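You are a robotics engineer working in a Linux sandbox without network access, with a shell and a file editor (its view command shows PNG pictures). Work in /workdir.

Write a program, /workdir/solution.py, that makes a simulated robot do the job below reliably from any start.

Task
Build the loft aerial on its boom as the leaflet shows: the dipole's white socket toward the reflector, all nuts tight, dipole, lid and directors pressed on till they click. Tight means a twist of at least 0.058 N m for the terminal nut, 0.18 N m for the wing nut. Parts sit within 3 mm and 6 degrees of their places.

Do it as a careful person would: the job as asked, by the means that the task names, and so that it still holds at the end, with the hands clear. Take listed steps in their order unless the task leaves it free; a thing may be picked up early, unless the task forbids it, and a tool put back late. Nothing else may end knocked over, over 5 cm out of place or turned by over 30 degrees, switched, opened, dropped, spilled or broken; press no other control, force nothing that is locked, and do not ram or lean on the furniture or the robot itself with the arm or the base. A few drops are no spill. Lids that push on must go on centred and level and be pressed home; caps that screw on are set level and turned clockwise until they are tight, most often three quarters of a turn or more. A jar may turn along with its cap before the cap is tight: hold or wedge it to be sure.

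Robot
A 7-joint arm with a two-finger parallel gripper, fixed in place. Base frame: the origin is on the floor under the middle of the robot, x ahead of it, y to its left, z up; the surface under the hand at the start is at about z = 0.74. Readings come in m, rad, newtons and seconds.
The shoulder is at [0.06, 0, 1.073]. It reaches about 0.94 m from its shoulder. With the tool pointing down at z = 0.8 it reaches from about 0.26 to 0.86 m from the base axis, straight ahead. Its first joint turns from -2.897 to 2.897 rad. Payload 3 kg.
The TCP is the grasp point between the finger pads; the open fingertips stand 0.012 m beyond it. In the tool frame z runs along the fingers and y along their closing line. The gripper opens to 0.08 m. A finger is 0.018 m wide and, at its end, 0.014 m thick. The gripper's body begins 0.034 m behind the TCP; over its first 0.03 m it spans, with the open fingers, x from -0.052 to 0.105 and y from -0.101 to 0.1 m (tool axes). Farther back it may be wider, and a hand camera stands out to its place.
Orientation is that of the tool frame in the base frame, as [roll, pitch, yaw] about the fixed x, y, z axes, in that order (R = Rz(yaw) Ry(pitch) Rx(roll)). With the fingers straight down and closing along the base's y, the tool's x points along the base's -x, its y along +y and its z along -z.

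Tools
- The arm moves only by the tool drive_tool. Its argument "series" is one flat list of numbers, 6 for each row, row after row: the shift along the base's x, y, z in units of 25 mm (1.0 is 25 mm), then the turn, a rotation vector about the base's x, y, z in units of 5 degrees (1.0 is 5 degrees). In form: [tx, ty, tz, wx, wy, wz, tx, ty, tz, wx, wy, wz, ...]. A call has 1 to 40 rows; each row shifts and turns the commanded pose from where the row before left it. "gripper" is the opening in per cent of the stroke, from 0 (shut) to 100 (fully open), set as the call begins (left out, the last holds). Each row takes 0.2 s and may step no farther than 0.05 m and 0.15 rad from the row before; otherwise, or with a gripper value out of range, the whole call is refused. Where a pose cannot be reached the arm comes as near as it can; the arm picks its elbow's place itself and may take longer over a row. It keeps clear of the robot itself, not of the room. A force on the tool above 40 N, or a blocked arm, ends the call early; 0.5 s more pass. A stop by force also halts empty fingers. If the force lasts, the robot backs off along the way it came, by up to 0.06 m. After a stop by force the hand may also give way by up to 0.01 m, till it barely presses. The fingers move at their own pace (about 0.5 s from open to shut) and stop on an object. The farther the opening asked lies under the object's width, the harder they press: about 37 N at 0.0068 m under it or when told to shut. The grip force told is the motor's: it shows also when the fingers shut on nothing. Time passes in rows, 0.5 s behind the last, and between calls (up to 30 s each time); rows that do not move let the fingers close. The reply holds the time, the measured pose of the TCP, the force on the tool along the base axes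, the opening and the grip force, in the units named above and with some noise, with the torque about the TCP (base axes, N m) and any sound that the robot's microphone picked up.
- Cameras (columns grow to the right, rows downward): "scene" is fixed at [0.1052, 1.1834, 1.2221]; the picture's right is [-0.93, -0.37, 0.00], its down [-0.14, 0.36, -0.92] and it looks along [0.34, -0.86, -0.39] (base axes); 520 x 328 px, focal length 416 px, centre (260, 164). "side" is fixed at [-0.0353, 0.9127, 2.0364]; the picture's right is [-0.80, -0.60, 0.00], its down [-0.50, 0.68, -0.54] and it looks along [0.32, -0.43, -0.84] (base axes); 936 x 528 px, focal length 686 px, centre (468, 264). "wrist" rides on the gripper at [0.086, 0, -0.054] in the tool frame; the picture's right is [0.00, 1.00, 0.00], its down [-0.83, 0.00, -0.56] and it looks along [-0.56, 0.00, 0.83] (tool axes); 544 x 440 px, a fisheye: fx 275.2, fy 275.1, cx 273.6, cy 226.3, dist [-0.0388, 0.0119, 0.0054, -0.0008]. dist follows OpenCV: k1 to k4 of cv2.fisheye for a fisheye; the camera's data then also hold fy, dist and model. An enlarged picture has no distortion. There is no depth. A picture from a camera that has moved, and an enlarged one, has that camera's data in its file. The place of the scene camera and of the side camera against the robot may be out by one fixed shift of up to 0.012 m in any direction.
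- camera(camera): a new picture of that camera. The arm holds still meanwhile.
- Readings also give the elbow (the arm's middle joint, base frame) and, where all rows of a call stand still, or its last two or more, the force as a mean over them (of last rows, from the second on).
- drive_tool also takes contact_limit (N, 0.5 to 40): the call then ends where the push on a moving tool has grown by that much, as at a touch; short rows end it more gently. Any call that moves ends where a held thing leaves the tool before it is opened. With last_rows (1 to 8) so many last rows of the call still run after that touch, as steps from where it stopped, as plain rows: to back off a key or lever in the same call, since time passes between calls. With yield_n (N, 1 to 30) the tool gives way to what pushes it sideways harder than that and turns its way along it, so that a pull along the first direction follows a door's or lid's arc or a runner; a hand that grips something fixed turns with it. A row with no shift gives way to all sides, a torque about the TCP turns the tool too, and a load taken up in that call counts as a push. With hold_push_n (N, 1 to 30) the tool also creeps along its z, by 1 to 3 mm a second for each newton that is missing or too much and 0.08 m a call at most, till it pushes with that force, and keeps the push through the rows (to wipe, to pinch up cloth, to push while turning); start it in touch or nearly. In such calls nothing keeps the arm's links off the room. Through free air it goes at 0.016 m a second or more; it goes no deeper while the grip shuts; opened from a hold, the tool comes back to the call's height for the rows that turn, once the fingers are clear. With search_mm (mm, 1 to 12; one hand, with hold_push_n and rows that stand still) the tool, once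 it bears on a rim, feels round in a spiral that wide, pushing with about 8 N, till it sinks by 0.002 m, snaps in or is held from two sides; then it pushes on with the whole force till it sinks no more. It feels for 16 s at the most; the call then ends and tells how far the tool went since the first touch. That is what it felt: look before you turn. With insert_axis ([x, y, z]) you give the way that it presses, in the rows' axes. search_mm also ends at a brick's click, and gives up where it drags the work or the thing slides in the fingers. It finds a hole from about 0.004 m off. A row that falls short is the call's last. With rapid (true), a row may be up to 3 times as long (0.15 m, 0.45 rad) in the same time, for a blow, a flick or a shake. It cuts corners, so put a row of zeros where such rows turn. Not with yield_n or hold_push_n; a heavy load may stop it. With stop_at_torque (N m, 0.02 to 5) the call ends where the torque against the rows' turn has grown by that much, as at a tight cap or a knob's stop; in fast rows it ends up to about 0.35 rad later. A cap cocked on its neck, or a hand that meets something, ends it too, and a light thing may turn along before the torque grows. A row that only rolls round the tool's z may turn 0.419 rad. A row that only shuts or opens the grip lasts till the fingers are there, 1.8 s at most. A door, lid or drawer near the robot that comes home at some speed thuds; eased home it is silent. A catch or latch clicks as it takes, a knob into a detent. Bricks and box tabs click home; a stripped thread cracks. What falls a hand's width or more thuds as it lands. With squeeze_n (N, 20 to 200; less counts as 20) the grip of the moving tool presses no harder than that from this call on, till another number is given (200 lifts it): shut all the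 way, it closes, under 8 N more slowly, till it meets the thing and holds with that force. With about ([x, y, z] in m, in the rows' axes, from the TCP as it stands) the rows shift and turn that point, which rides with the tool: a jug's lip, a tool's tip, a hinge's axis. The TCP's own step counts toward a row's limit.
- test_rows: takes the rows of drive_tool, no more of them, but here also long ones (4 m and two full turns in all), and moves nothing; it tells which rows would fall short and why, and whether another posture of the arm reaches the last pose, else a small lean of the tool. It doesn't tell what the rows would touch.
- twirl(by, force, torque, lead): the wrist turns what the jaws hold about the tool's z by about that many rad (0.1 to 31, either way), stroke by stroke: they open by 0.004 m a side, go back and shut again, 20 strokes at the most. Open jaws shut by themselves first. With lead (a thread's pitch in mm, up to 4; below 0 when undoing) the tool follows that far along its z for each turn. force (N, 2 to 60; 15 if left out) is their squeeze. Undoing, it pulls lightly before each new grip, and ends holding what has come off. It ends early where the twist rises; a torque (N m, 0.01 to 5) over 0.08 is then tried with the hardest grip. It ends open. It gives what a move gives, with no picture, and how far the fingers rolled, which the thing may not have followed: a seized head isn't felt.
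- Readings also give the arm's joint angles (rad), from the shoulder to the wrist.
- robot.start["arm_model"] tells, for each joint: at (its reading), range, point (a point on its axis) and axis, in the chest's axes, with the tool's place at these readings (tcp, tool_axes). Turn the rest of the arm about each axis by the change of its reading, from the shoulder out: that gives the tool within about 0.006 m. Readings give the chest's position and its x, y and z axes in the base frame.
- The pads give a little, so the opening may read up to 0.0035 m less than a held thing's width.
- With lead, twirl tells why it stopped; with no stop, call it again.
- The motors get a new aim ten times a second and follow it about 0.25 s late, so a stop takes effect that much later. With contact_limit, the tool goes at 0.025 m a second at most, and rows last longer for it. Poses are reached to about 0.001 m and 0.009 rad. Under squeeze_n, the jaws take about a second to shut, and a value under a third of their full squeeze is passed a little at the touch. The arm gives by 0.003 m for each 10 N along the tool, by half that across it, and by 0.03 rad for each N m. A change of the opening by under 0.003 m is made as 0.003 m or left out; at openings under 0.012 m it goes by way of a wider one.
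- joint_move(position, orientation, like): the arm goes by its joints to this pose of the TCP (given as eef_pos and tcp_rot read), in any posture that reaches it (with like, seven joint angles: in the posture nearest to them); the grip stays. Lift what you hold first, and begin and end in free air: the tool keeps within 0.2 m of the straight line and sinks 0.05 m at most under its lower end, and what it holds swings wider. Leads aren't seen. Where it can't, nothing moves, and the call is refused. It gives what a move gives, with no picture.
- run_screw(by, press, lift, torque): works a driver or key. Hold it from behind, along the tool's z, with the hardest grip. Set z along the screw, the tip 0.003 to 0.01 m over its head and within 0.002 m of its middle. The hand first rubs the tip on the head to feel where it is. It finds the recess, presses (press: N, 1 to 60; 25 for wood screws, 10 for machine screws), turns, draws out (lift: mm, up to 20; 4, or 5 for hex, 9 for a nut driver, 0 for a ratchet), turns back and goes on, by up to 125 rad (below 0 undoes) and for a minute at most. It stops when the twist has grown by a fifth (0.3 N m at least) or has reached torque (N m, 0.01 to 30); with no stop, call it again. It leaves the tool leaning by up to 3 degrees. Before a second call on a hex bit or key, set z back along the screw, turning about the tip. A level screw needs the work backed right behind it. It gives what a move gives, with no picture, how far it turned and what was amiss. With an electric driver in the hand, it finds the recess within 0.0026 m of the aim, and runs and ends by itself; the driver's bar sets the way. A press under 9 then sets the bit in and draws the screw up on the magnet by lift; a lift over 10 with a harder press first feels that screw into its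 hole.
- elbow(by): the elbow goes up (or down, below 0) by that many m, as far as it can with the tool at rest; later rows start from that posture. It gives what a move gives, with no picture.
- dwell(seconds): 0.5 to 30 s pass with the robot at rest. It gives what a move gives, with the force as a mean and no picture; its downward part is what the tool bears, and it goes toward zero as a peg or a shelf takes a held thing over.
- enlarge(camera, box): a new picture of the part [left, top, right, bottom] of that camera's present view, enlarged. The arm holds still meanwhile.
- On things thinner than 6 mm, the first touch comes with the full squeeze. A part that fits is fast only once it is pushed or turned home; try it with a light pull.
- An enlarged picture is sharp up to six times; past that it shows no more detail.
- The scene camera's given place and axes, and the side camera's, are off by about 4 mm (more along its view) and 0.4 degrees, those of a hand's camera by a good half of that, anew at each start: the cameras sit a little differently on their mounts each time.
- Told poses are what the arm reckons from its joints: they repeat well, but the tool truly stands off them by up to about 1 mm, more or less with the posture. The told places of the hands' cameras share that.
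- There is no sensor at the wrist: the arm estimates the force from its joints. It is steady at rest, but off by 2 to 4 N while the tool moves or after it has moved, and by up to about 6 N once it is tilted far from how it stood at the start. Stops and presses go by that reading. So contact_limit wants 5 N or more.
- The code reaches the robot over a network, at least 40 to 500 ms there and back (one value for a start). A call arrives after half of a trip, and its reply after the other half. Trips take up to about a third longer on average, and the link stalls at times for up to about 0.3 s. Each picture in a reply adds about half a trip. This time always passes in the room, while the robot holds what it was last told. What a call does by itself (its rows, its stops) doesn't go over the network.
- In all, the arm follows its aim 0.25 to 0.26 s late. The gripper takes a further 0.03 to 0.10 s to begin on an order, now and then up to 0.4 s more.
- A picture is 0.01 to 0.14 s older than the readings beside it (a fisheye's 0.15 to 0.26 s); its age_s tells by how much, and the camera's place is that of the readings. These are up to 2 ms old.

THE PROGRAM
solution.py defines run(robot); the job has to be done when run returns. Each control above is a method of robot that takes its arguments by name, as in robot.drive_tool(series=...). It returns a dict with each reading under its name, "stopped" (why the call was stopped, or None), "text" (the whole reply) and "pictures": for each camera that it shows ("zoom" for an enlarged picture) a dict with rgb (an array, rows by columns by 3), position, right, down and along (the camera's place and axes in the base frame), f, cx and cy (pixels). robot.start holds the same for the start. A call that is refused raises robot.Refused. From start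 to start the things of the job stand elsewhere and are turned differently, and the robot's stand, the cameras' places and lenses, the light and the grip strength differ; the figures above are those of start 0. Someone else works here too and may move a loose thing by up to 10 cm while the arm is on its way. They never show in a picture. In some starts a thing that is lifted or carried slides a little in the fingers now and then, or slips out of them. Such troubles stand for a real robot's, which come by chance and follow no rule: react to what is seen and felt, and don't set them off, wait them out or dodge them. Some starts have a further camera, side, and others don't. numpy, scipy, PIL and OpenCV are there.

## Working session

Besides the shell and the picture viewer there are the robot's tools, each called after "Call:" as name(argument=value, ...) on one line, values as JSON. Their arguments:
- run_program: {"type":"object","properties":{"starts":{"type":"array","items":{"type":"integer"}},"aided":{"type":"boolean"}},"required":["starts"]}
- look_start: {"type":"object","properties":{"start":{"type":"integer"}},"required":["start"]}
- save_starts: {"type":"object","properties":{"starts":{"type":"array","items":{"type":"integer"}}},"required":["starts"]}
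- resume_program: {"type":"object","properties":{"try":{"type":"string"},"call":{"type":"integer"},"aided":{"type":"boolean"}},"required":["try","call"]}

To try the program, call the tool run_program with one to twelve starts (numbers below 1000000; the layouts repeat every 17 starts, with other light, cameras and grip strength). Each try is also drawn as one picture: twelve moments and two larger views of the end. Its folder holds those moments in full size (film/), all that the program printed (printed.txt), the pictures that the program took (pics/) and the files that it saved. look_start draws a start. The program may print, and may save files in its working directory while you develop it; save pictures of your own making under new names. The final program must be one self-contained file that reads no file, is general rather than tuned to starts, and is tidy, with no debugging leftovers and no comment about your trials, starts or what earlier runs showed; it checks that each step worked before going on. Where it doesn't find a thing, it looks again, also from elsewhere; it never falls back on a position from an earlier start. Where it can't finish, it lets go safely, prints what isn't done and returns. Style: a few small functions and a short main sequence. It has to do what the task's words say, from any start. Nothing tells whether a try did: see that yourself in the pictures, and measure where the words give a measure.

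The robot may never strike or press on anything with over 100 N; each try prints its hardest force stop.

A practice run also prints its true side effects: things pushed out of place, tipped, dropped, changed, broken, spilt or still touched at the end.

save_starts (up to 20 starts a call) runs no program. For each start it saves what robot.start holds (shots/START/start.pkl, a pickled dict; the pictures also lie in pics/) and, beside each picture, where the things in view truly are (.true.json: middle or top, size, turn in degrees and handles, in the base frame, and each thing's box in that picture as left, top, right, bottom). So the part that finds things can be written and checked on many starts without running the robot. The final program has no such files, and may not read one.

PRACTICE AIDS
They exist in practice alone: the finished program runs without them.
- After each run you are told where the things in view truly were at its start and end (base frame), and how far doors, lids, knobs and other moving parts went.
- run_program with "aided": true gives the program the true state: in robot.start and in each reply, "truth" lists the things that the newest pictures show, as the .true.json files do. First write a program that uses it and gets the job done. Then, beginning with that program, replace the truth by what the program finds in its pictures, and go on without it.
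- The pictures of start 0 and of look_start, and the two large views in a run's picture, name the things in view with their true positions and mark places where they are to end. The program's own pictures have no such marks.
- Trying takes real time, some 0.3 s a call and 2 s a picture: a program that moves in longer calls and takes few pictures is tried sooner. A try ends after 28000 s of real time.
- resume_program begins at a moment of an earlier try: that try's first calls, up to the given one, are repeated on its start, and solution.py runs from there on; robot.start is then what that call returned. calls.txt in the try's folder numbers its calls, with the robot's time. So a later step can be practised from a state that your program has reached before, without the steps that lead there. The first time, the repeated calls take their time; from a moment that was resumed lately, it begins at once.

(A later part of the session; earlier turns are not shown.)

```bash
cd /workdir && cat src/e_bench.py src/f_find.py
```

```text
# ---------------------------------------------------------------- keeping clear of things

WALL_X, WALL_Y, TABLE_FRONT = 0.845, 0.50, -0.22
TRAVEL_HEIGHTS = np.array((0.05, 0.08, 0.13, 0.18, 0.24, 0.31, 0.38, 0.46))


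class Part:
    """A part's pose is None while it is not known, and its grasp is None unless it is in the hand."""

    def __init__(self, kind):
        self.kind, self.shape, self.pose, self.grasp, self.mounted = kind, kind.shape, None, None, False
        self.failures, self.source, self.last_spot, self.tumbled, self.vain_searches = [], None, None, False, 0

    middle = property(lambda self: apply(self.pose, self.kind.middle))

    def lose(self, spot):
        self.pose, self.grasp, self.mounted, self.last_spot = None, None, False, spot

    def setbacks(self, tool):
        """The cost of trying again near poses of the tool that have failed: too high after two failures."""
        count = sum(distance < 0.008 and angle < 12 for distance, angle in (gap(tool, T) for T in self.failures))
        return (0.0, 2.0, np.inf)[min(count, 2)]


class Bench:
    """What is known to stand where, in the base frame. Part n is meant for step n."""

    def __init__(self, boom):
        self.boom, self.leaflet, self.parts = boom, None, [Part(kind) for kind, _ in STEPS]
        self.in_work = None

    @property
    def table(self):
        """The boom's frame, let down onto the table."""
        return self.boom @ shift(z=-BOOM_HEIGHT)

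    def seat(self, part):
        return self.boom @ STEPS[self.parts.index(part)][1]

    def loose(self):
        return [part for part in self.parts if part.pose is not None and not part.mounted]

    def missing(self):
        return [part for part in self.parts if part.pose is None]

    def things(self, without=None):
        known = [(BOOM, self.boom), (LEAFLET, self.leaflet)]
        known += [(part.shape, part.pose) for part in self.parts if part is not without]
        return [(shape, pose) for shape, pose in known if pose is not None]

    def room(self, without=None):
        return Room(self.table, self.things(without), 0.1 if self.missing() else 0.016)

    def room_ahead(self, part):
        """The room as it will be when the part's step comes."""
        earlier = self.parts[:self.parts.index(part)]
        later = [(other.shape, other.pose) for other in self.parts[len(earlier) + 1:] if other.pose is not None]
        return Room(self.table, self.things()[:2] + later + [(other.shape, self.seat(other)) for other in earlier])


class Room:
    """Tells how much room the hand, its load and the forearm have among some things."""

    def __init__(self, table, things, headroom=0.016):
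        self.table, self.to_table, self.headroom = table, inv(table), headroom
        self.cloud = np.vstack([apply(pose, shape.cloud) for shape, pose in things]).astype(np.float32)
        self.tree = cKDTree(self.cloud)

    def over_table(self, shape, T):
        return apply(self.to_table @ T, shape.corners)[:, 2].min()

    def around(self, shape, T, most=0.02):
        to_walls = ((WALL_X, WALL_Y) - apply(self.to_table @ T, shape.corners)[:, :2]).min()
        return min(to_walls, shape.clearance((self.cloud - np.float32(T[:3, 3])) @ np.float32(T[:3, :3]), most))

    def forearm_clear(self, kinematics, postures, margin=0.016):
        """For each posture, whether the balls that stand for the arm's links keep clear."""
        tools, axes, joints = kinematics.forward(postures)
        wrist, along, across = joints[:, 5], axes[:, 4], axes[:, 5]
        spots = np.stack([tools[:, :3] @ (0, 0, -0.19, 1), tools[:, :3] @ (0, 0, -0.255, 1), wrist, wrist + 0.075 * across,
                          wrist + 0.055 * across - 0.11 * along, wrist - 0.22 * along, joints[:, 3]], 1)
        x, y, z = apply(self.to_table, spots).transpose(2, 0, 1)
        return (np.minimum.reduce([WALL_X - x, WALL_Y - y, z, self.tree.query(spots)[0]]) > 0.064 + margin).all(1)

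    def passable(self, bodies, poses, margin):
        """Whether the bodies, each a shape with its pose in the tool, keep a margin at all the tool's poses."""
        return all(self.around(shape, T @ held, margin) >= margin for T in poses for shape, held in bodies)


def route(arm, room, goal, posture, bodies):
    """The poses along the lowest clear way from above the hand to above a goal, and the posture there."""
    kinematics, heights = arm.kinematics, room.table[2, 3] + TRAVEL_HEIGHTS
    for margin in (0.016, 0.009, 0.002):
        for first, last in zip(kinematics.lifts(arm.aim, arm.joints, heights), kinematics.lifts(goal, posture, heights)):
            postures = np.linspace(first, last, 2 + int(np.abs((last - first) * (3, 3, 2, 2, 1, 1, 1)).max() / 0.1))
            middle = list(kinematics.forward(postures)[0])
            lowest = min(room.over_table(shape, T @ held) for T in middle for shape, held in bodies)
            slants = [T for low, high in ((arm.aim, middle[0]), (goal, middle[-1]))
                      if np.linalg.norm((high - low)[:2, 3]) > 0.01 for T in between(low, high, 0.012)]
            if (lowest > room.headroom and room.forearm_clear(kinematics, postures, margin).all()
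                    and room.passable(bodies, middle, margin) and room.passable(bodies, slants, 0.002)):
                if margin < 0.016: log('   narrow', margin, middle[-1][2, 3])
                return middle, last
    raise Trouble("there is no clear way for the hand")


def travel(arm, room, goal, posture, load=()):
    """Takes the hand to a pose in free air."""
    middle, end = route(arm, room, goal, posture, [(hand_shape(round(arm.opening / MM)), np.eye(4)), *load])
    if arm.move(*thinned([arm.aim] + middle + [goal])[1:-1]):
        with contextlib.suppress(Trouble):
            for posture in np.linspace(arm.joints, end, 1 + int(np.abs(arm.joints - end).max() / 0.3 + 0.2))[1:]:
                arm.swing(middle[-1], posture)
        if not arm.reading["stopped"] and arm.move(goal):
            return
    raise Trouble(f"a move fell short ({(arm.reading['stopped'] or 'out of reach').split(';')[0]})")


def thinned(poses):
    """Leaves out the poses that lie close to the one before."""
    kept = poses[:2]
    for T, following in zip(poses[2:-2], poses[3:-1]):
        distance, angle = gap(kept[-1], following)
        if distance > 0.045 or angle > 8:
            kept.append(T)
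    return kept + poses[-2:]


def viewpoint(arm, room, target, distance, side, blockers):
    """A reachable, clear pose from which the camera sees the target, as nearly from that side as
    may be, with its posture."""
    lens = arm.mount @ turn(X, 10) @ shift(z=distance)
    poses = np.array([T @ shift(*-lens[:3, 3]) for yaw in range(0, 360, 20) for lean in (-55, -45, -34, -24, -10, 10)
                      for T in [pointing_down(target, yaw, lean)]])
    postures, reached = arm.kinematics.postures(poses)
    eyes = (poses @ arm.mount)[:, :3, 3]
    off_side = np.arccos(np.clip((eyes - target) @ side / distance / np.linalg.norm(side), -1, 1))
    cost = 3 * off_side + 0.3 * np.abs(postures - arm.joints).sum(1) + arm.kinematics.strain(postures)
    for shape, T in blockers:
        if np.linalg.norm(apply(T, shape.corners) - target, axis=1).min() < 0.3:
            cost += [3 * shape.hides(apply(inv(T), [target]), apply(inv(T), eye), 0.012)[0] for eye in eyes]
    reached &= room.forearm_clear(arm.kinematics, postures)
    for i in np.flatnonzero(reached)[np.argsort(cost[reached])]:
        if room.passable([(hand_shape(80), np.eye(4))], [poses[i], shift(z=0.05) @ poses[i]], 0.02):
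            return poses[i], postures[i]
    raise Trouble("the camera cannot get a sight of the place")


# ---------------------------------------------------------------- finding things

def spot_boom(view, height):
    """The best place in a wide view for a bright bar of the boom's length: (score, pose)."""
    grey = np.log(view.smooth.min(2) + 10)
    cells = np.arange(-0.6, 0.6, 0.003)
    along = np.r_[[-0.5] * 10, [1.0] * 171, [-0.5] * 10].astype(np.float32) / 171
    best = (0.0, None)
    for yaw in np.arange(0, 180, 1.0):
        frame = shift(*view.camera[:2, 3], height) @ turn(Z, yaw)
        level = view.top_view(grey, frame, cells)
        sides = np.maximum(np.roll(level, 6, 0), np.roll(level, -6, 0))
        ridge = np.clip((level - sides) / 0.5, 0, 1) * (np.minimum(np.roll(level, 8, 0), np.roll(level, -8, 0)) > 0)
        score = cv2.sepFilter2D(ridge, -1, along, np.ones(3, np.float32) / 3, borderType=cv2.BORDER_CONSTANT)
        row, column = np.unravel_index(score.argmax(), score.shape)
        if score[row, column] > best[0]:
            best = score[row, column], frame @ shift(cells[column], cells[row])
    return best


def find_boom(arm):
    """Looks over the table from high up, first where the fixed camera is aimed. The stud's end of
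    the boom is the one on the robot's left."""
    scene = camera_pose(arm.robot.start["pictures"]["scene"])
    aimed_at = scene[:3, 3] + scene[:3, 2] * (TABLE_Z - scene[2, 3]) / scene[2, 2]
    for offset in (15, 40, -5, 65, 25, 5):
        bearing = heading(aimed_at) + offset
        goal = pointing_down(apply(turn(Z, bearing), (0.6, 0, 1.22)), bearing, -15)
        arm.swing(goal, arm.kinematics.postures(goal[None])[0][0])
        view = arm.picture((70, 30, 474, 300))
        score, middle = spot_boom(view, TABLE_Z + BOOM_HEIGHT)
        if score > 0.85:
            boom = middle @ turn(Z, 180 * (np.cross(middle[:3, 3], middle[:3, 0])[2] > 0)) @ shift(-0.198)
            values, _ = fit(lambda at: [(view, BOOM, on_table(boom, at), view.fingers())], (0.01, 0.01, 1e-5, 0.02), (8, 4, 2, 1))
            return on_table(boom, values)
    raise Trouble("the boom was not found")


def on_table(T, values):
    """The pose shifted along the base's axes and turned about the upright through it."""
    return shift(*(T[:3, 3] + values[:3])) @ turn(Z, np.degrees(values[3])) @ shift(*-T[:3, 3]) @ T


def calibrate(arm, bench):
    """Finds the boom's pose and the camera's true place on the hand, from pictures of the fingers
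    and of the boom with the hand rolled three ways."""
    views = []
    for x, rolls in ((0.05, (1.2, -0.9, -3.0)), (0.35, (-3.0, -0.9, 1.2))):
        spot = apply(bench.boom, (x, -0.02, 0.22))
        posture = arm.kinematics.postures(pointing_down(spot, heading(spot))[None])[0][0]
        for posture[6] in rolls:
            arm.swing(arm.kinematics.forward(posture[None])[0][0], posture)
            views.append(arm.look(apply(bench.boom, [(x - 0.11, 0, 0), (x + 0.11, 0, 0)]), 0.02))
    fingers = [arm.look(apply(arm.tool, (0, 0.047 * s, 0)), 0.02) for s in SIDES]

    def scene(values):
        for view in views + fingers:
            view.camera = view.told @ nudge(values[4:])
        boom = on_table(bench.boom, values)
        return ([(view, BOOM, boom, view.fingers()) for view in views]
                + [(view, FINGER, T, []) for view in fingers for _, T in view.fingers()])

    spread = (0.01, 0.01, 0.00015, 0.02) + (0.004,) * 3 + (0.005,) * 3
    values, _ = fit(lambda values: scene(values)[:len(views)], spread, (5, 3, 1.5, 0.7))
    values, share = fit(scene, spread, (1.5, 0.7, 0.3, 0.15, 0.1), values)
    bench.boom, arm.correction = on_table(bench.boom, values), nudge(values[4:])
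    arm.table_colour = np.median([view.middle_colour for view in views], axis=0)
    return share


class Sighting:
    """A place where a kind of part explains a picture's colours: over an area (m2) in all, and so
    well (up to 1) for the share of it that is in sight. Its edges are the share that was found, and
    its weight is what all that speaks for it."""

    def __init__(self, kind, pose, area, quality, in_sight):
        self.kind, self.pose, self.area, self.quality, self.in_sight = kind, pose, area, quality, in_sight
        self.edges = self.weight = 0.0

    sure = property(lambda self: self.in_sight > 0.5 and self.edges > 0.5 and self.quality + self.edges > 1.15)


def stencil(kind, T, eye, frame, cells):
    """The part as the eye sees it against the frame's plane, in three layers: the faces of its own
    colour, its tubes, and a rim round it where its colour should not be."""
    labels, eye, T = np.zeros((len(cells),) * 2, np.uint8), apply(inv(frame), eye), inv(frame) @ T
    solids = [(apply(T, solid), LOOKS_LIKE.get(c, c)) for solid, c in zip(kind.shape.solids, kind.shape.colours)]
    for points, colour in sorted(solids, key=lambda solid: solid[0][:, 2].max() - (solid[1] == "mirror")):
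        cast = eye[:2] + (points[:, :2] - eye[:2]) * eye[2] / np.maximum(eye[2] - points[:, 2:], 0.01)
        fill(labels, (cast - cells[0]) / (cells[1] - cells[0]), {kind.colour: 1, "tube": 2}.get(colour, 3))
    rim = cv2.dilate(labels, np.ones((7, 7))).astype(bool) & (labels == 0)
    return np.dstack([labels == 1, labels == 2, rim]).astype(np.float32)


def search(view, open_sight, table, kind, rest, spot, reach):
    """The best turn and place, within a reach of a spot, for a kind of part in one of its rests."""
    cell = np.clip(kind.radius / 45, 0.5 * MM, 5 * MM)
    own, grey = view.colour(kind.colour), view.colour("light")
    evidence = np.dstack([2 * own - 1, 1.3 * grey - 0.3, -own, np.ones_like(own)]) * open_sight[..., None]
    frame = shift(*spot[:2], table[2, 3] + 0.01)
    slant = np.linalg.norm((view.eye - spot)[:2]) / (view.eye - spot)[2]
    size = int((kind.radius + slant * (kind.shape.high - kind.shape.low)[2]) / cell) + 4
    slack = int(reach / cell) + 1
    laid = view.top_view(evidence, frame, cell * np.arange(-size - slack, size + slack + 1))
    colours, sight = np.ascontiguousarray(laid[..., :3]), laid[..., 3]

    def attempt(yaw):
        T = shift(*spot[:2], table[2, 3]) @ turn(Z, yaw) @ rest
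        layers = stencil(kind, T, view.eye, frame, cell * np.arange(-size, size + 1))
        scores = cv2.matchTemplate(colours, layers, cv2.TM_CCORR)
        row, column = np.unravel_index(scores.argmax(), scores.shape)
        body = layers[..., 0] + 0.6 * layers[..., 1]
        seen = (body * sight[row:row + len(body), column:column + len(body)]).sum()
        return Sighting(kind, shift(cell * (column - slack), cell * (row - slack)) @ T, scores.max() * cell ** 2,
                        scores.max() / (seen + 1), seen / (body.sum() + 1))

    tries = {yaw: attempt(yaw) for yaw in range(0, 360 // (len(kind.twins) if abs(rest[2, 2]) > 0.99 else 1), 10)}
    best = sorted(tries, key=lambda yaw: -tries[yaw].area)[:4]
    return max([tries[best[0]]] + [attempt(yaw + step) for yaw in best for step in (-5, -2.5, 2.5, 5)],
               key=lambda sighting: sighting.area)


def about_middle(kind, T, values):
    """The pose shifted and turned about the part's middle, along and about the base's axes."""
    middle = apply(T, kind.middle)
    return shift(*middle) @ nudge(values) @ shift(*-middle) @ T


def upright(T):
    return bool(T[2, 2] > 0.94)


def refine(view, kind, T, blockers, reach=3.0, rise=0.05):
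    """Fits a part that rests on the table to the view's edges, within a reach along the table and a
    rise across it (mm)."""
    def pose(values):
        return about_middle(kind, T, np.r_[values[:3], 0, 0, values[3]])

    values, share = fit(lambda at: [(view, kind.shape, pose(at), view.hand() + blockers)],
                        (reach * MM, reach * MM, rise * MM, 0.1), np.geomspace(reach / 2, 0.35, 4))
    return pose(values * (1, 1, 0, 1)), share


def identify(view, bench, others, candidates, spot, reach):
    """The likeliest sighting near a spot of one of the candidates, each a kind in one of its rests."""
    open_sight = view.uncovered(others + view.hand())
    sightings = [search(view, open_sight, bench.table, kind, rest, spot, reach + 0.4 * kind.radius) for kind, rest in candidates]
    most = max(sighting.area * (sighting.in_sight > 0.5) for sighting in sightings)
    for sighting in sightings:
        if sighting.area > 0.7 * most and sighting.quality > 0.25:
            kind = sighting.kind
            sighting.pose, sighting.edges = refine(view, kind, sighting.pose, others, max(3.0, 40 * kind.radius))
            sighting.weight = sighting.area * (sighting.edges - 0.5) * len(outline(view, kind.shape, sighting.pose, others))
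    log('   hyp', [(s.kind.name[:3], round(np.degrees(np.arccos(np.clip(s.pose[2, 2], -1, 1)))), round(57 * s.pose[2, 0]), round(float(s.area * 1e4), 1), round(float(s.quality), 2), round(s.edges, 2), round(float(s.weight * 1e2), 1)) for s in sightings if s.edges])
    return max(sightings, key=lambda sighting: (sighting.sure, sighting.weight))


def candidates(kinds, parts):
    """The kinds in their usual rests, and in the others too if one of the parts may have tumbled."""
    tumbled = {part.kind for part in parts if part.tumbled}
    return [(kind, rest) for kind in kinds for rest in kind.rests[:None if kind in tumbled else kind.usual]]


def spot_leaflet(view, bench):
    """The leaflet's pose as a wide view shows it, or None."""
    spot, open_sight = apply(bench.table, (0.2, 0.29, 0)), view.uncovered(bench.things() + view.hand())
    for reach in (0.14, 0.06, 0.03, 0.02):
        found = search(view, open_sight, bench.table, SHEET, SHEET.rests[0], spot, reach)
        spot = apply(found.pose, SHEET.middle) * (1, 1, 0) + spot * Z
    pose, share = refine(view, SHEET, found.pose, bench.things(), 10.0)
    log('leaflet', found.quality, found.in_sight, share, check(SHEET, pose))
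    return pose if found.quality > 0.6 and found.in_sight > 0.6 and share > 0.6 else None


def on_bench(bench, kind, points):
    """Whether the middle of such a part may be at the points. The large ones may reach over to
    the next table, which holds other things."""
    x, y, _ = apply(inv(bench.table), points).T
    return (x > (-0.5 if kind.radius > 0.1 else -0.35)) & (x < WALL_X - 0.01) & (y > TABLE_FRONT) & (y < WALL_Y - 0.01)


def patches(view, bench, kind):
    """The middles of the unexplained patches of a kind's colour, the largest first."""
    cell, frame = 0.002, bench.table @ shift(0.2, 0.0, 0.01)
    cells = np.arange(-0.7, 0.7, cell)
    laid = view.top_view(view.colour(kind.colour) * view.uncovered(bench.things() + view.hand()), frame, cells)
    _, _, stats, middles = cv2.connectedComponentsWithStats(np.uint8(cv2.GaussianBlur(laid, (0, 0), 1.0) > 0.5))
    areas = stats[1:, cv2.CC_STAT_AREA] * cell ** 2
    spots = apply(frame, np.c_[middles[1:] * cell + cells[0], np.zeros(len(areas))])
    likely = (areas > 0.0035 * kind.radius) & on_bench(bench, kind, spots)
    return spots[likely][np.argsort(-areas[likely])]


def in_view(view, part, blockers):
    """The share of a part that a view should show."""
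    points = apply(part.pose, part.shape.cloud)
    shown = view.shows(view.project(points))
    for shape, T in view.hand() + blockers:
        shown[shown] = ~shape.hides(apply(inv(T), points[shown]), apply(inv(T), view.eye))
    return shown.mean()


def notice(view, bench):
    """Forgets the loose parts that the view shows to be gone, and finds in it those that are missing."""
    for part in bench.loose():
        others = bench.things(part)
        if in_view(view, part, others) > 0.7:
            pose, share = refine(view, part.kind, part.pose, others)
            if share <= 0.5: log('FORGET', part.kind.name, share, check(part.kind, part.pose))
            part.pose = pose
            if share <= 0.5:
                part.lose(part.middle)
    for kinds in LOOK_ALIKES:
        tried = []
        while len(tried) < 10 and (missing := {part.kind: part for part in bench.missing() if part.kind in kinds}):
            spots = [spot for spot in patches(view, bench, kinds[-1]) if all(np.linalg.norm(spot - t) > 0.01 for t in tried)]
            if not spots:
                break
            tried.append(spots[0])
            found = identify(view, bench, bench.things(), candidates(kinds, bench.missing()), spots[0], 0.008)
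            log('   try', found.kind.name, found.sure, found.quality, found.in_sight, found.edges, apply(inv(bench.table), spots[0])[:2])
            if found.sure and found.kind in missing and on_bench(bench, found.kind, apply(found.pose, found.kind.middle)):
                missing[found.kind].pose = found.pose
                log('found', found.kind.name, found.quality, found.in_sight, found.edges, check(found.kind, found.pose))
```

```bash
cd /workdir && cat src/g_plan.py src/h_handle.py
```

```text
# ---------------------------------------------------------------- choosing grasps and places

STANDOFF, TIP_GAP, MARGINS = 0.035, 1.2 * MM, (7 * MM, 2.5 * MM)
FREE_X, FREE_Y = (-0.285, 0.76), (-0.195, 0.26)
ELBOW_ROOM = Shape([("air", post(0, 0, (0, 1), 140))], 2.0)
CARRY_LEANS, TURN_LEANS = (0, -18, 16, -30, 32, -40, -50), (-52, -48, -25, 0, 30, 34)
RIGHTS_ITSELF_FROM = {BOARD: (55, 68), WING_NUT: (24, 35.5)}


class Station:
    """A pose of the tool at the work with the arm's posture, and the ways from there into free air
    for the hand with its load and for the empty hand."""

    def __init__(self, tool, posture, laden, empty):
        self.tool, self.posture, self.laden, self.empty = tool, posture, laden, empty

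    def follow(self, values):
        """Shifts and turns the station along with its part."""
        change = on_table(self.tool, values) @ inv(self.tool)
        self.tool, self.laden, self.empty = change @ self.tool, change @ self.laden, change @ self.empty


class Grasp:
    """The tool's pose in a part's frame, and the opening to come and go with. A grasp may meet its
    hold askew by a twist; the part then turns somewhat as the fingers close."""

    def __init__(self, hold, tool, cost, margin, twist=0):
        self.hold, self.tool, self.cost, self.margin, self.twist = hold, tool, cost, margin, twist
        self.opening = min(0.08, hold.span(twist) + 0.004 + 1.2 * margin)
        self.hand = hand_shape(round(self.opening / MM))

    def fits(self, part, closing_hand):
        points = apply(inv(self.tool), part.shape.cloud)
        return self.hand.clearance(points, 2 * MM) > MM and closing_hand.clearance(points, MM) > 0


def set_on(room, shape, T):
    return shift(z=-room.over_table(shape, T)) @ T


def grasps_at(room, part, pose, leans, margin, holds=None, askew=False):
    """The ways of putting the hand to the part's holds that clear the table and the part itself:
    square to them, or askew in directions taken from the boom's."""
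    grasps = []
    for hold, side in itertools.product(holds or part.kind.holds, SIDES):
        across = side * pose[:3, :3] @ hold.axis
        twists = wrap(heading(room.table[:3, 0]) - heading(across) + np.arange(0, 360, 15)) if askew else [0]
        for twist, lean in itertools.product(twists, leans):
            if abs(across[2]) > 0.15 or abs(twist) > 48 or hold.span(twist) > 0.074:
                continue
            hand = hand_shape(round(hold.span(twist) / MM) + 2)
            tool = pointing_down(apply(pose, hold.point), heading(across) - 90 + twist, lean)
            rise = max(0.0, TIP_GAP - room.over_table(hand, tool))
            off_middle = np.linalg.norm((hold.point - part.kind.middle)[:2])
            cost = abs(lean) / 40 + abs(twist) / 10 + off_middle / 0.04 + rise / 0.01
            grasp = Grasp(hold, inv(pose) @ shift(z=rise) @ tool, cost, margin, twist)
            if rise <= hold.slack and grasp.fits(part, hand):
                grasps.append(grasp)
    return grasps


def way_out(room, tool, hand, margin, sideways=False, load=None, beside=None):
    """The shortest clear way between a pose at the work and one with open air above, or None. A
    part, given as its shape with its pose, may go along as a load or stay beside the hand."""
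    checks = [(room, [(hand, np.eye(4))], margin)]
    if beside:
        checks.append((Room(room.table, [beside]), [(hand, np.eye(4))], 0.0))
    if not all(among.passable(bodies, [tool], least) for among, bodies, least in checks):
        return None
    if load:
        checks.append((room, [(load[0], inv(tool) @ load[1])], 0.5 * MM))
    bearings = np.r_[heading(tool[:3, 1]) + (90, 270), heading(room.table[:3, 0]) + np.arange(0, 360, 45)]
    steps = [np.zeros(3), -0.025 * tool[:3, 2]][::1 if load else -1]
    steps += [length * turn(Z, angle)[:3, 0] for length in (0.03, 0.06, 0.1, 0.15) * sideways for angle in bearings]
    lift = 3 * MM * Z * bool(load)
    for step in steps:
        way = [shift(*offset) @ tool for offset in (lift, step + lift, step + (STANDOFF - step[2]) * Z)]
        poses = between(way[0], way[1], 0.005) + between(way[1], way[2], 0.005) + between(way[2], shift(z=0.13) @ way[2], 0.012)
        if all(among.passable(bodies, poses[::-1], least) for among, bodies, least in checks):
            return way
    return None


def reachable(kinematics, room, tools, costs=0.0):
    """Index and posture for those of the tool's poses that the arm can take, the easiest first."""
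    if len(tools):
        postures, reached = kinematics.postures(np.array(tools))
        reached &= room.forearm_clear(kinematics, postures)
        costs = np.where(reached, kinematics.strain(postures) + costs, np.inf)
        yield from ((i, postures[i]) for i in np.argsort(costs) if costs[i] < np.inf)


def pickups(kinematics, room, part, pose, grasps, sideways=True):
    """Those of the grasps that can be made and left with the part, best first, each with its station."""
    tools = [pose @ grasp.tool for grasp in grasps]
    costs = [grasp.cost + part.setbacks(tool) for grasp, tool in zip(grasps, tools)]
    for i, posture in reachable(kinematics, room, tools, costs):
        grasp, tool = grasps[i], tools[i]
        empty = way_out(room, tool, grasp.hand, grasp.margin, sideways, beside=(part.shape, pose))
        if laden := empty and way_out(room, tool, grasp.hand, grasp.margin, sideways, load=(part.shape, pose)):
            yield grasp, Station(tool, posture, laden, empty)


def plan_mount(kinematics, bench, room, part, pose, margin):
    """A firm grasp for an upright part with its station at the table, and its pose on the seat with
    the arm's posture there; or None."""
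    firm = [hold for hold in part.kind.holds if hold.firm]
    for grasp, source in pickups(kinematics, room, part, pose, grasps_at(room, part, pose, [0], margin, firm) * upright(pose)):
        seats = bench.seat(part) @ part.kind.twins
        for i, posture in sorted(reachable(kinematics, room, seats @ grasp.tool), key=lambda found: abs(found[1][6] + 1.3)):
            if way_out(room, seats[i] @ grasp.tool, hand_shape(round(grasp.hold.width / MM) + 3), 0.3 * MM):
                return grasp, source, seats[i], posture
    return None


def turns_to(room, part, pose, rest, margin):
    """Grasps by which a part can be turned so nearly into another of its rests that it falls into
    it, each with its pose as it is set down and as it then settles."""
    found, up = {}, pose[:3, :3] @ rest[2, :3]
    tilts = np.array((4, 8, 12) + RIGHTS_ITSELF_FROM.get(part.kind, ()) * upright(rest))
    for grasp in grasps_at(room, part, pose, TURN_LEANS, margin):
        axis = (pose @ grasp.tool)[:3, 1]
        angle = np.degrees(np.arctan2(np.cross(up, Z) @ axis, up[2]))
        for tilt in np.sign(angle) * tilts if abs(axis @ up) < 0.3 else ():
            tipped = set_on(room, part.shape, about_middle(part.kind, pose, np.r_[0, 0, 0, axis * np.radians(angle - tilt)]))
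            pivot = min(apply(tipped, part.shape.corners), key=lambda corner: corner[2])
            settled = set_on(room, part.shape, shift(*pivot) @ turn(axis, tilt) @ shift(*-pivot) @ tipped)
            tool = tipped @ grasp.tool
            fingertips = apply(room.to_table @ tool, box((-0.009, 0.009), (0,), (0.012,)))[:, 2].min()
            rise = max(0.0, TIP_GAP - fingertips)
            new = Grasp(grasp.hold, inv(tipped) @ shift(z=rise) @ tool, grasp.cost + abs(tilt) / 8 + tool[2, 2], margin)
            lowest = min(room.over_table(new.hand, T @ new.tool) for T in (pose, tipped))
            falls_free = new.hand.clearance(apply(inv(tipped @ new.tool) @ settled, part.shape.cloud), MM) > 0.5 * MM
            if tool[2, 2] < -0.5 and rise <= new.hold.slack and lowest > 0.8 * TIP_GAP and new.fits(part, new.hand) and falls_free:
                found[new] = tipped, settled
                break
    return found


def places(rooms, part, pose, near, slop):
    """Moves of a pose to free places on the table, by a shift and a turn about the upright, each
    with its cost. Roomy places away from tall things and the table's edge, and near to a point, come
    first. The part may land off its place by a slop."""
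    cell, table, middle = 0.005, rooms[0].table, apply(pose, part.kind.middle)
    local = apply(inv(table), np.vstack([room.cloud for room in rooms]))
    xs, ys = (np.arange(low, high, cell) for low, high in (FREE_X, FREE_Y))

    def distances(points):
        free = np.uint8(np.histogram2d(*points[:, :2].T, bins=(xs, ys))[0] == 0)
        grid = cell * cv2.distanceTransform(free, cv2.DIST_L2, 3).T
        return lambda spots: cv2.remap(grid, np.float32((spots[..., :2] - (xs[0], ys[0])) / cell), None, cv2.INTER_NEAREST)

    from_things, from_tall_things = distances(local), distances(local[(local[:, 2] > 0.045) & (local[:, 2] < 0.15)])
    spots = np.stack(np.meshgrid(xs[::4], ys[::4], [0.0]), -1).reshape(-1, 3)
    points = apply(table, spots)
    spot_costs = (np.maximum(0, 0.12 - from_tall_things(spots[None])[0]) / 0.025 + np.linalg.norm(points - near, axis=1) / 0.25
                  + np.maximum(0, np.abs(np.linalg.norm(points[:, :2], axis=1) - 0.56) - 0.15) / 0.04
                  + np.maximum(0, TABLE_FRONT + 0.08 - spots[:, 1]) / 0.012)
    footprint = (apply(pose, part.shape.cloud[::len(part.shape.cloud) // 60 + 1]) - middle) @ table[:3, :3]
    found = []
    for yaw in range(-180, 180, 20):
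        gaps = from_things(spots[:, None] + apply(turn(Z, yaw), footprint)).min(1) - slop
        costs = spot_costs + np.maximum(0, 0.05 - gaps) / 0.015 + abs(yaw) / 240
        found += [(cost, yaw, *point[:2]) for cost, point in zip(costs[gaps > 0.015], points[gaps > 0.015])]
    for cost, yaw, x, y in sorted(found):
        yield cost, shift(x, y) @ turn(Z, yaw) @ shift(*-middle[:2])


def plan_place(kinematics, rooms, part, grasp, tipped, settled, near, leads_on):
    """A station for setting the held part down so that the work leads on from there, and the
    part's pose there; or None."""
    moves, tried = places(rooms, part, settled, near, part.kind.radius * abs(np.sin(np.radians(grasp.twist)))), []
    for batch in filter(None, (list(itertools.islice(moves, 300)) for _ in range(10))):
        tools = [move @ tipped @ grasp.tool for _, move in batch]
        for i, posture in reachable(kinematics, rooms[0], tools, [cost for cost, _ in batch]):
            pose = batch[i][1] @ settled
            if len(tried) > 30 or any(distance < 0.045 and angle < 30 for distance, angle in (gap(pose, T) for T in tried)):
                continue
            held = part.shape, batch[i][1] @ tipped
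            if laden := way_out(rooms[0], tools[i], grasp.hand, MARGINS[0] + 3 * MM, load=held):
                empty = way_out(rooms[0], tools[i], grasp.hand, MARGINS[0], beside=held)
                if empty and leads_on(pose):
                    return Station(tools[i], posture, laden, empty), pose
                tried.append(pose)
    return None


def plan_shift(kinematics, rooms, part, turns, leads_on):
    """A grasp with its stations for taking the part to a place from which the work leads on, and
    the part's pose there; or None. Turns maps each grasp to two poses, as turns_to does."""
    for grasp, source in itertools.islice(pickups(kinematics, rooms[0], part, part.pose, list(turns)), 4):
        if found := plan_place(kinematics, rooms, part, grasp, *turns[grasp], source.laden[-1][:3, 3], leads_on):
            return grasp, source, *found
    return None


def on_wing_tips(table, T):
    """The pose that a lying wing nut takes when its wings are pressed down."""
    rest = WING_NUT.rests[-1]
    return shift(*apply(T, WING_NUT.middle)[:2], table[2, 3]) @ turn(Z, heading(T[:3, 2]) - heading(rest[:3, 2])) @ rest


def plan_levelling(kinematics, room, part):
    """A station with the fingertips just over the wings of a wing nut that has rolled on to one wing; or None."""
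    if part.kind is WING_NUT and abs(part.pose[2, 0]) > 0.15:
        spot = np.r_[apply(part.pose, (0, 0, 0.0235))[:2], room.table[2, 3] + 0.018]
        tools = [pointing_down(spot, heading(part.pose[:3, 2]) + yaw) for yaw in (0, 180)]
        for i, posture in reachable(kinematics, room, tools, [part.setbacks(tool) for tool in tools]):
            if way := way_out(room, shift(z=0.01) @ tools[i], hand_shape(17), MARGINS[1], sideways=True):
                if room.passable([(hand_shape(17), np.eye(4))], [tools[i]], MARGINS[1]):
                    return Station(tools[i], posture, way, way)
    return None


def plan_preparation(kinematics, bench, part, away_from=None):
    """The next move toward the part's standing upright where it can be taken for mounting."""
    room, ahead, pose, roomy = bench.room(part), bench.room_ahead(part), part.pose, MARGINS[0] + 2 * MM
    rooms = [room, ahead] + ([Room(room.table, [(ELBOW_ROOM, shift(*away_from.middle))])] if away_from else [])

    def better_rests(T):
        return [rest for rest in part.kind.rests[:1 if part.kind is WING_NUT else None] if rest[2, 2] > T[2, 2] + 0.02]

    def leads_on(T):
        if upright(T):
            return plan_mount(kinematics, bench, ahead, part, T, roomy)
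        T = on_wing_tips(bench.table, T) if part.kind is WING_NUT else T
        return any(any(pickups(kinematics, ahead, part, T, list(turns_to(ahead, part, T, rest, roomy)), False))
                   for rest in better_rests(T))

    def options():
        for rest, margin in itertools.product(better_rests(pose), MARGINS):
            yield turns_to(room, part, pose, rest, margin)
        for askew, margin in itertools.product((False, True), MARGINS):
            yield dict.fromkeys(grasps_at(room, part, pose, CARRY_LEANS, margin, askew=askew), (pose, pose))

    return next(filter(None, (plan_shift(kinematics, rooms, part, turns, leads_on) for turns in options())), None)


def plan_progress(kinematics, bench, part):
    """The part with the plan of its preparation or, if it is hemmed in, a neighbour with a plan for moving it away."""
    gaps = {other: cKDTree(apply(other.pose, other.shape.cloud)).query(part.middle)[0] for other in bench.loose()}
    for other in sorted(gaps, key=lambda other: (other is not part, gaps[other])):
        if gaps[other] < ELBOW_ROOM.high[0] and (plan := plan_preparation(kinematics, bench, other, None if other is part else part)):
            return other, plan
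    return part, None


def stays_in_reach(kinematics, bench, part):
    """Whether the part can still be lifted straight up when its step comes: by an upright hand, if
    it has to be turned anyway."""
    ahead, leans = bench.room_ahead(part), CARRY_LEANS if upright(part.pose) else [0]
    return any(pickups(kinematics, ahead, part, part.pose, grasps_at(ahead, part, part.pose, leans, MARGINS[0]), False))


# ---------------------------------------------------------------- looking for parts

def look_at(arm, bench, spot, reach, distance, side=Z, part=None):
    """A picture of a spot's surroundings, taken from a side given in the boom's axes."""
    room = bench.room()
    travel(arm, room, *viewpoint(arm, room, spot, distance, bench.table[:3, :3] @ side, bench.things(part)))
    return arm.look(spot, reach)


def find_leaflet(arm, bench):
    for side in ((0, -0.5, 1), (-0.4, -0.4, 1), (0.4, -0.4, 1), (0, -0.2, 1)):
        view = look_at(arm, bench, apply(bench.table, (0.2, 0.2, 0.08)), 0.33, 0.55, side)
        if (pose := spot_leaflet(view, bench)) is not None:
            return pose
    raise Trouble("the leaflet was not found")


def survey(arm, bench, wanted, near=None):
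    """Looks for the wanted parts: round a spot, then over the whole table from above, then from the sides."""
    slants = ((0, -0.6, 1), (0.5, 0.3, 1), (-0.5, 0.3, 1))
    looks = [(near, 0.17, 0.33, side) for side in (Z, *slants) if near is not None]
    looks += [(apply(bench.table, (x, y, 0)), 0.24, 0.45, Z)
              for x, y in ((0.55, -0.05), (0.55, 0.17), (0.2, 0.12), (0.2, -0.07), (-0.15, -0.05), (-0.17, 0.17))]
    looks += [(apply(bench.table, (x, y, 0)), 0.17, 0.33, side)
              for side in slants for x in (-0.25, -0.02, 0.2, 0.42, 0.65) for y in (-0.08, 0.14)]
    for look in looks:
        if all(part.pose is not None for part in wanted):
            return
        view = look_at(arm, bench, *look)
        notice(view, bench)
        log('survey', len(VIEWS) - 1, 'missing', [part.kind.name for part in bench.missing()])
    for part in wanted:
        part.vain_searches += part.pose is None


def locate(arm, bench, part):
    """Measures a loose part from close by, and looks for it if it is not where it was."""
    kind = part.kind
    for side in (Z, (0, -0.5, 1), (0.4, 0.3, 1), (-0.4, 0.3, 1), Z)[part.tumbled or kind is WING_NUT:]:
        if part.pose is None:
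            survey(arm, bench, [part], part.last_spot)
        if part.pose is None:
            break
        view = look_at(arm, bench, part.middle, kind.radius + 0.03, 0.17 + kind.radius, side, part)
        alike = next(kinds for kinds in LOOK_ALIKES if kind in kinds)
        found = identify(view, bench, bench.things(part), candidates(alike, [part]), part.middle, 0.02)
        log('locate', len(VIEWS) - 1, kind.name, 'as', found.kind.name, found.sure, 'q', found.quality, 'sight', found.in_sight, 'edges', found.edges, 'moved', np.linalg.norm(apply(found.pose, found.kind.middle) - part.middle) * 1000, 'up', found.pose[2, 2], check(found.kind, found.pose))
        if found.sure and found.kind is kind:
            part.pose, part.tumbled = found.pose, part.tumbled and not upright(found.pose)
            return
        part.lose(part.middle)
        part.tumbled = True
        notice(view, bench)
    raise Trouble(f"the {kind.name} was not found")


def corners(part, pose):
    return apply(pose, box(*zip(part.shape.low, part.shape.high)))


# ---------------------------------------------------------------- taking and putting down

def holding(arm, grasp):
    """Whether the fingers press on something about as wide as the hold."""
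    narrowest, widest = max(0.3 * MM, grasp.hold.width - 5.5 * MM), grasp.hold.span(grasp.twist) + 2 * MM
    return narrowest < arm.opening < widest and arm.reading["grip_force"] > 5


def approach(arm, bench, part, station, opening):
    """Brings the hand to just above a part, looks at the part once more unless it is hidden from
    there, and corrects the station by what it sees."""
    bench.in_work, others = part, bench.things(part)
    part.failures.append(station.tool)
    arm.grip(opening)
    travel(arm, bench.room(), station.empty[-1], station.posture)
    view = arm.look(corners(part, part.pose), 0.006)
    if in_view(view, part, others) > 0.5:
        pose, share = refine(view, part.kind, part.pose, others, 2.0, 1.5)
        log('standoff', len(VIEWS) - 1, share, (pose - part.pose)[:3, 3] * 1000, gap(pose, part.pose)[1], check(part.kind, pose))
        if share < 0.42:
            raise Trouble(f"the {part.kind.name} is not where it was")
        change = pose @ inv(part.pose)
        station.follow(np.r_[(change @ station.tool - station.tool)[:2, 3], 0, rotvec(change)[2]])
        part.pose = pose


def level_wings(arm, bench, part, station):
    """Presses both wings of a wing nut down, so that it lies level on their tips."""
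    log('LEVEL')
    approach(arm, bench, part, station, 0.017)
    if arm.move(*station.empty[-2::-1], contact_limit=8):
        arm.move(shift(z=-1.5 * MM) @ station.tool, step=0.001, contact_limit=5)
    log('pressed', (arm.tool - station.tool)[:3, 3] * 1000)
    arm.move(*station.empty, contact_limit=12)
    part.pose = on_wing_tips(bench.table, part.pose)


def take(arm, bench, part, grasp, source):
    """Grips a part and lifts it."""
    approach(arm, bench, part, source, grasp.opening)
    kind, pose = part.kind, part.pose
    if arm.move(*source.empty[-2::-1], contact_limit=8):
        arm.settle(source.tool, contact_limit=8)
    if gap(arm.tool, source.tool)[0] > 2.5 * MM:
        arm.move(*source.empty[1:], contact_limit=12)
        raise Trouble(f"the fingers were stopped short of the {kind.name}")
    if not arm.grip(0, squeeze_n=60):
        arm.move(shift(z=MM) @ arm.aim)
        arm.grip(0)
    grasp.tool = inv(pose) @ arm.tool
    log('gripped', arm.opening * 1000, grasp.hold.width * 1000, (arm.tool - source.tool)[:3, 3] * 1000)
    if not holding(arm, grasp):
        let_go(arm, part, grasp, source, pose)
        raise Trouble(f"the grip on the {kind.name} missed")
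    part.grasp, part.source = grasp, source
    if not arm.move(*source.laden, step=0.01, contact_limit=12) or not holding(arm, grasp):
        raise Trouble(f"the {kind.name} did not come up with the hand")


def let_go(arm, part, grasp, station, pose):
    arm.grip(grasp.opening)
    part.pose, part.grasp = pose, None
    back = inv(station.tool) @ arm.tool
    arm.move(*(T @ back for T in station.empty[1:]), contact_limit=12)


def carry(arm, bench, part, goal, posture):
    travel(arm, bench.room(part), goal, posture, [(part.shape, inv(part.grasp.tool))])
    if not holding(arm, part.grasp):
        raise Trouble(f"the {part.kind.name} has left the fingers")


def lower(arm, station):
    """Lowers what the hand holds to a station at the table, and tells how far short of it it stopped."""
    if arm.move(*station.laden[-2::-1], contact_limit=8):
        arm.move(station.tool, step=0.002, contact_limit=6)
    log('down', (arm.tool - station.tool)[:3, 3] * 1000)
    return gap(arm.tool, station.tool)[0]


def prepare(arm, bench, part):
    """Makes one move toward the part's standing upright where it can be taken for mounting."""
    if station := plan_levelling(arm.kinematics, bench.room(part), part):
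        return level_wings(arm, bench, part, station)
    moved, plan = plan_progress(arm.kinematics, bench, part)
    if moved is not part:
        locate(arm, bench, moved)
        plan = plan_preparation(arm.kinematics, bench, moved, part)
    if not plan:
        part.failures.clear()
        raise Trouble(f"the hand cannot get at the {part.kind.name}")
    grasp, source, target, settled = plan
    log('PREP', moved.kind.name, 'hold', moved.kind.holds.index(grasp.hold), 'twist', grasp.twist, 'margin', grasp.margin, 'lean', np.degrees(np.arcsin(-source.tool[2, 0])), np.degrees(np.arcsin(-target.tool[2, 0])), 'to', apply(inv(bench.table), settled[:3, 3])[:2], 'tilt', np.degrees(np.arccos(np.clip([moved.pose[2, 2], settled[2, 2]], -1, 1))).round())
    take(arm, bench, moved, grasp, source)
    carry(arm, bench, moved, target.laden[-1], target.posture)
    short = lower(arm, target)
    if short < 0.025:
        let_go(arm, moved, grasp, target, settled)
    if short > 0.005:
        raise Trouble(f"the {moved.kind.name} touched down early")
    moved.failures.clear()
    if moved is not part:
        locate(arm, bench, moved)


def recover(arm, bench):
    """Gets the hand free and empty after trouble, and looks for the part that was in work. If the
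    hand still holds it, it first goes back to where it was taken."""
    part, spot = bench.in_work, np.r_[arm.tool[:2, 3], bench.table[2, 3]]
    if part and part.grasp and arm.opening > 0.3 * MM:
        arm.move(raised(arm.aim, min(arm.aim[2, 3] + 0.04, bench.boom[2, 3] + 0.08)), contact_limit=15)
        travel(arm, bench.room(part), part.source.laden[-1], part.source.posture, [(part.shape, inv(part.grasp.tool))])
        lower(arm, part.source)
        let_go(arm, part, part.grasp, part.source, part.pose)
    if part:
        part.lose(spot if part.grasp or part.pose is None else part.middle)
        part.tumbled = True
    arm.move(shift(z=0.04) @ arm.aim, contact_limit=15)
    if part:
        survey(arm, bench, [part], part.last_spot)
```

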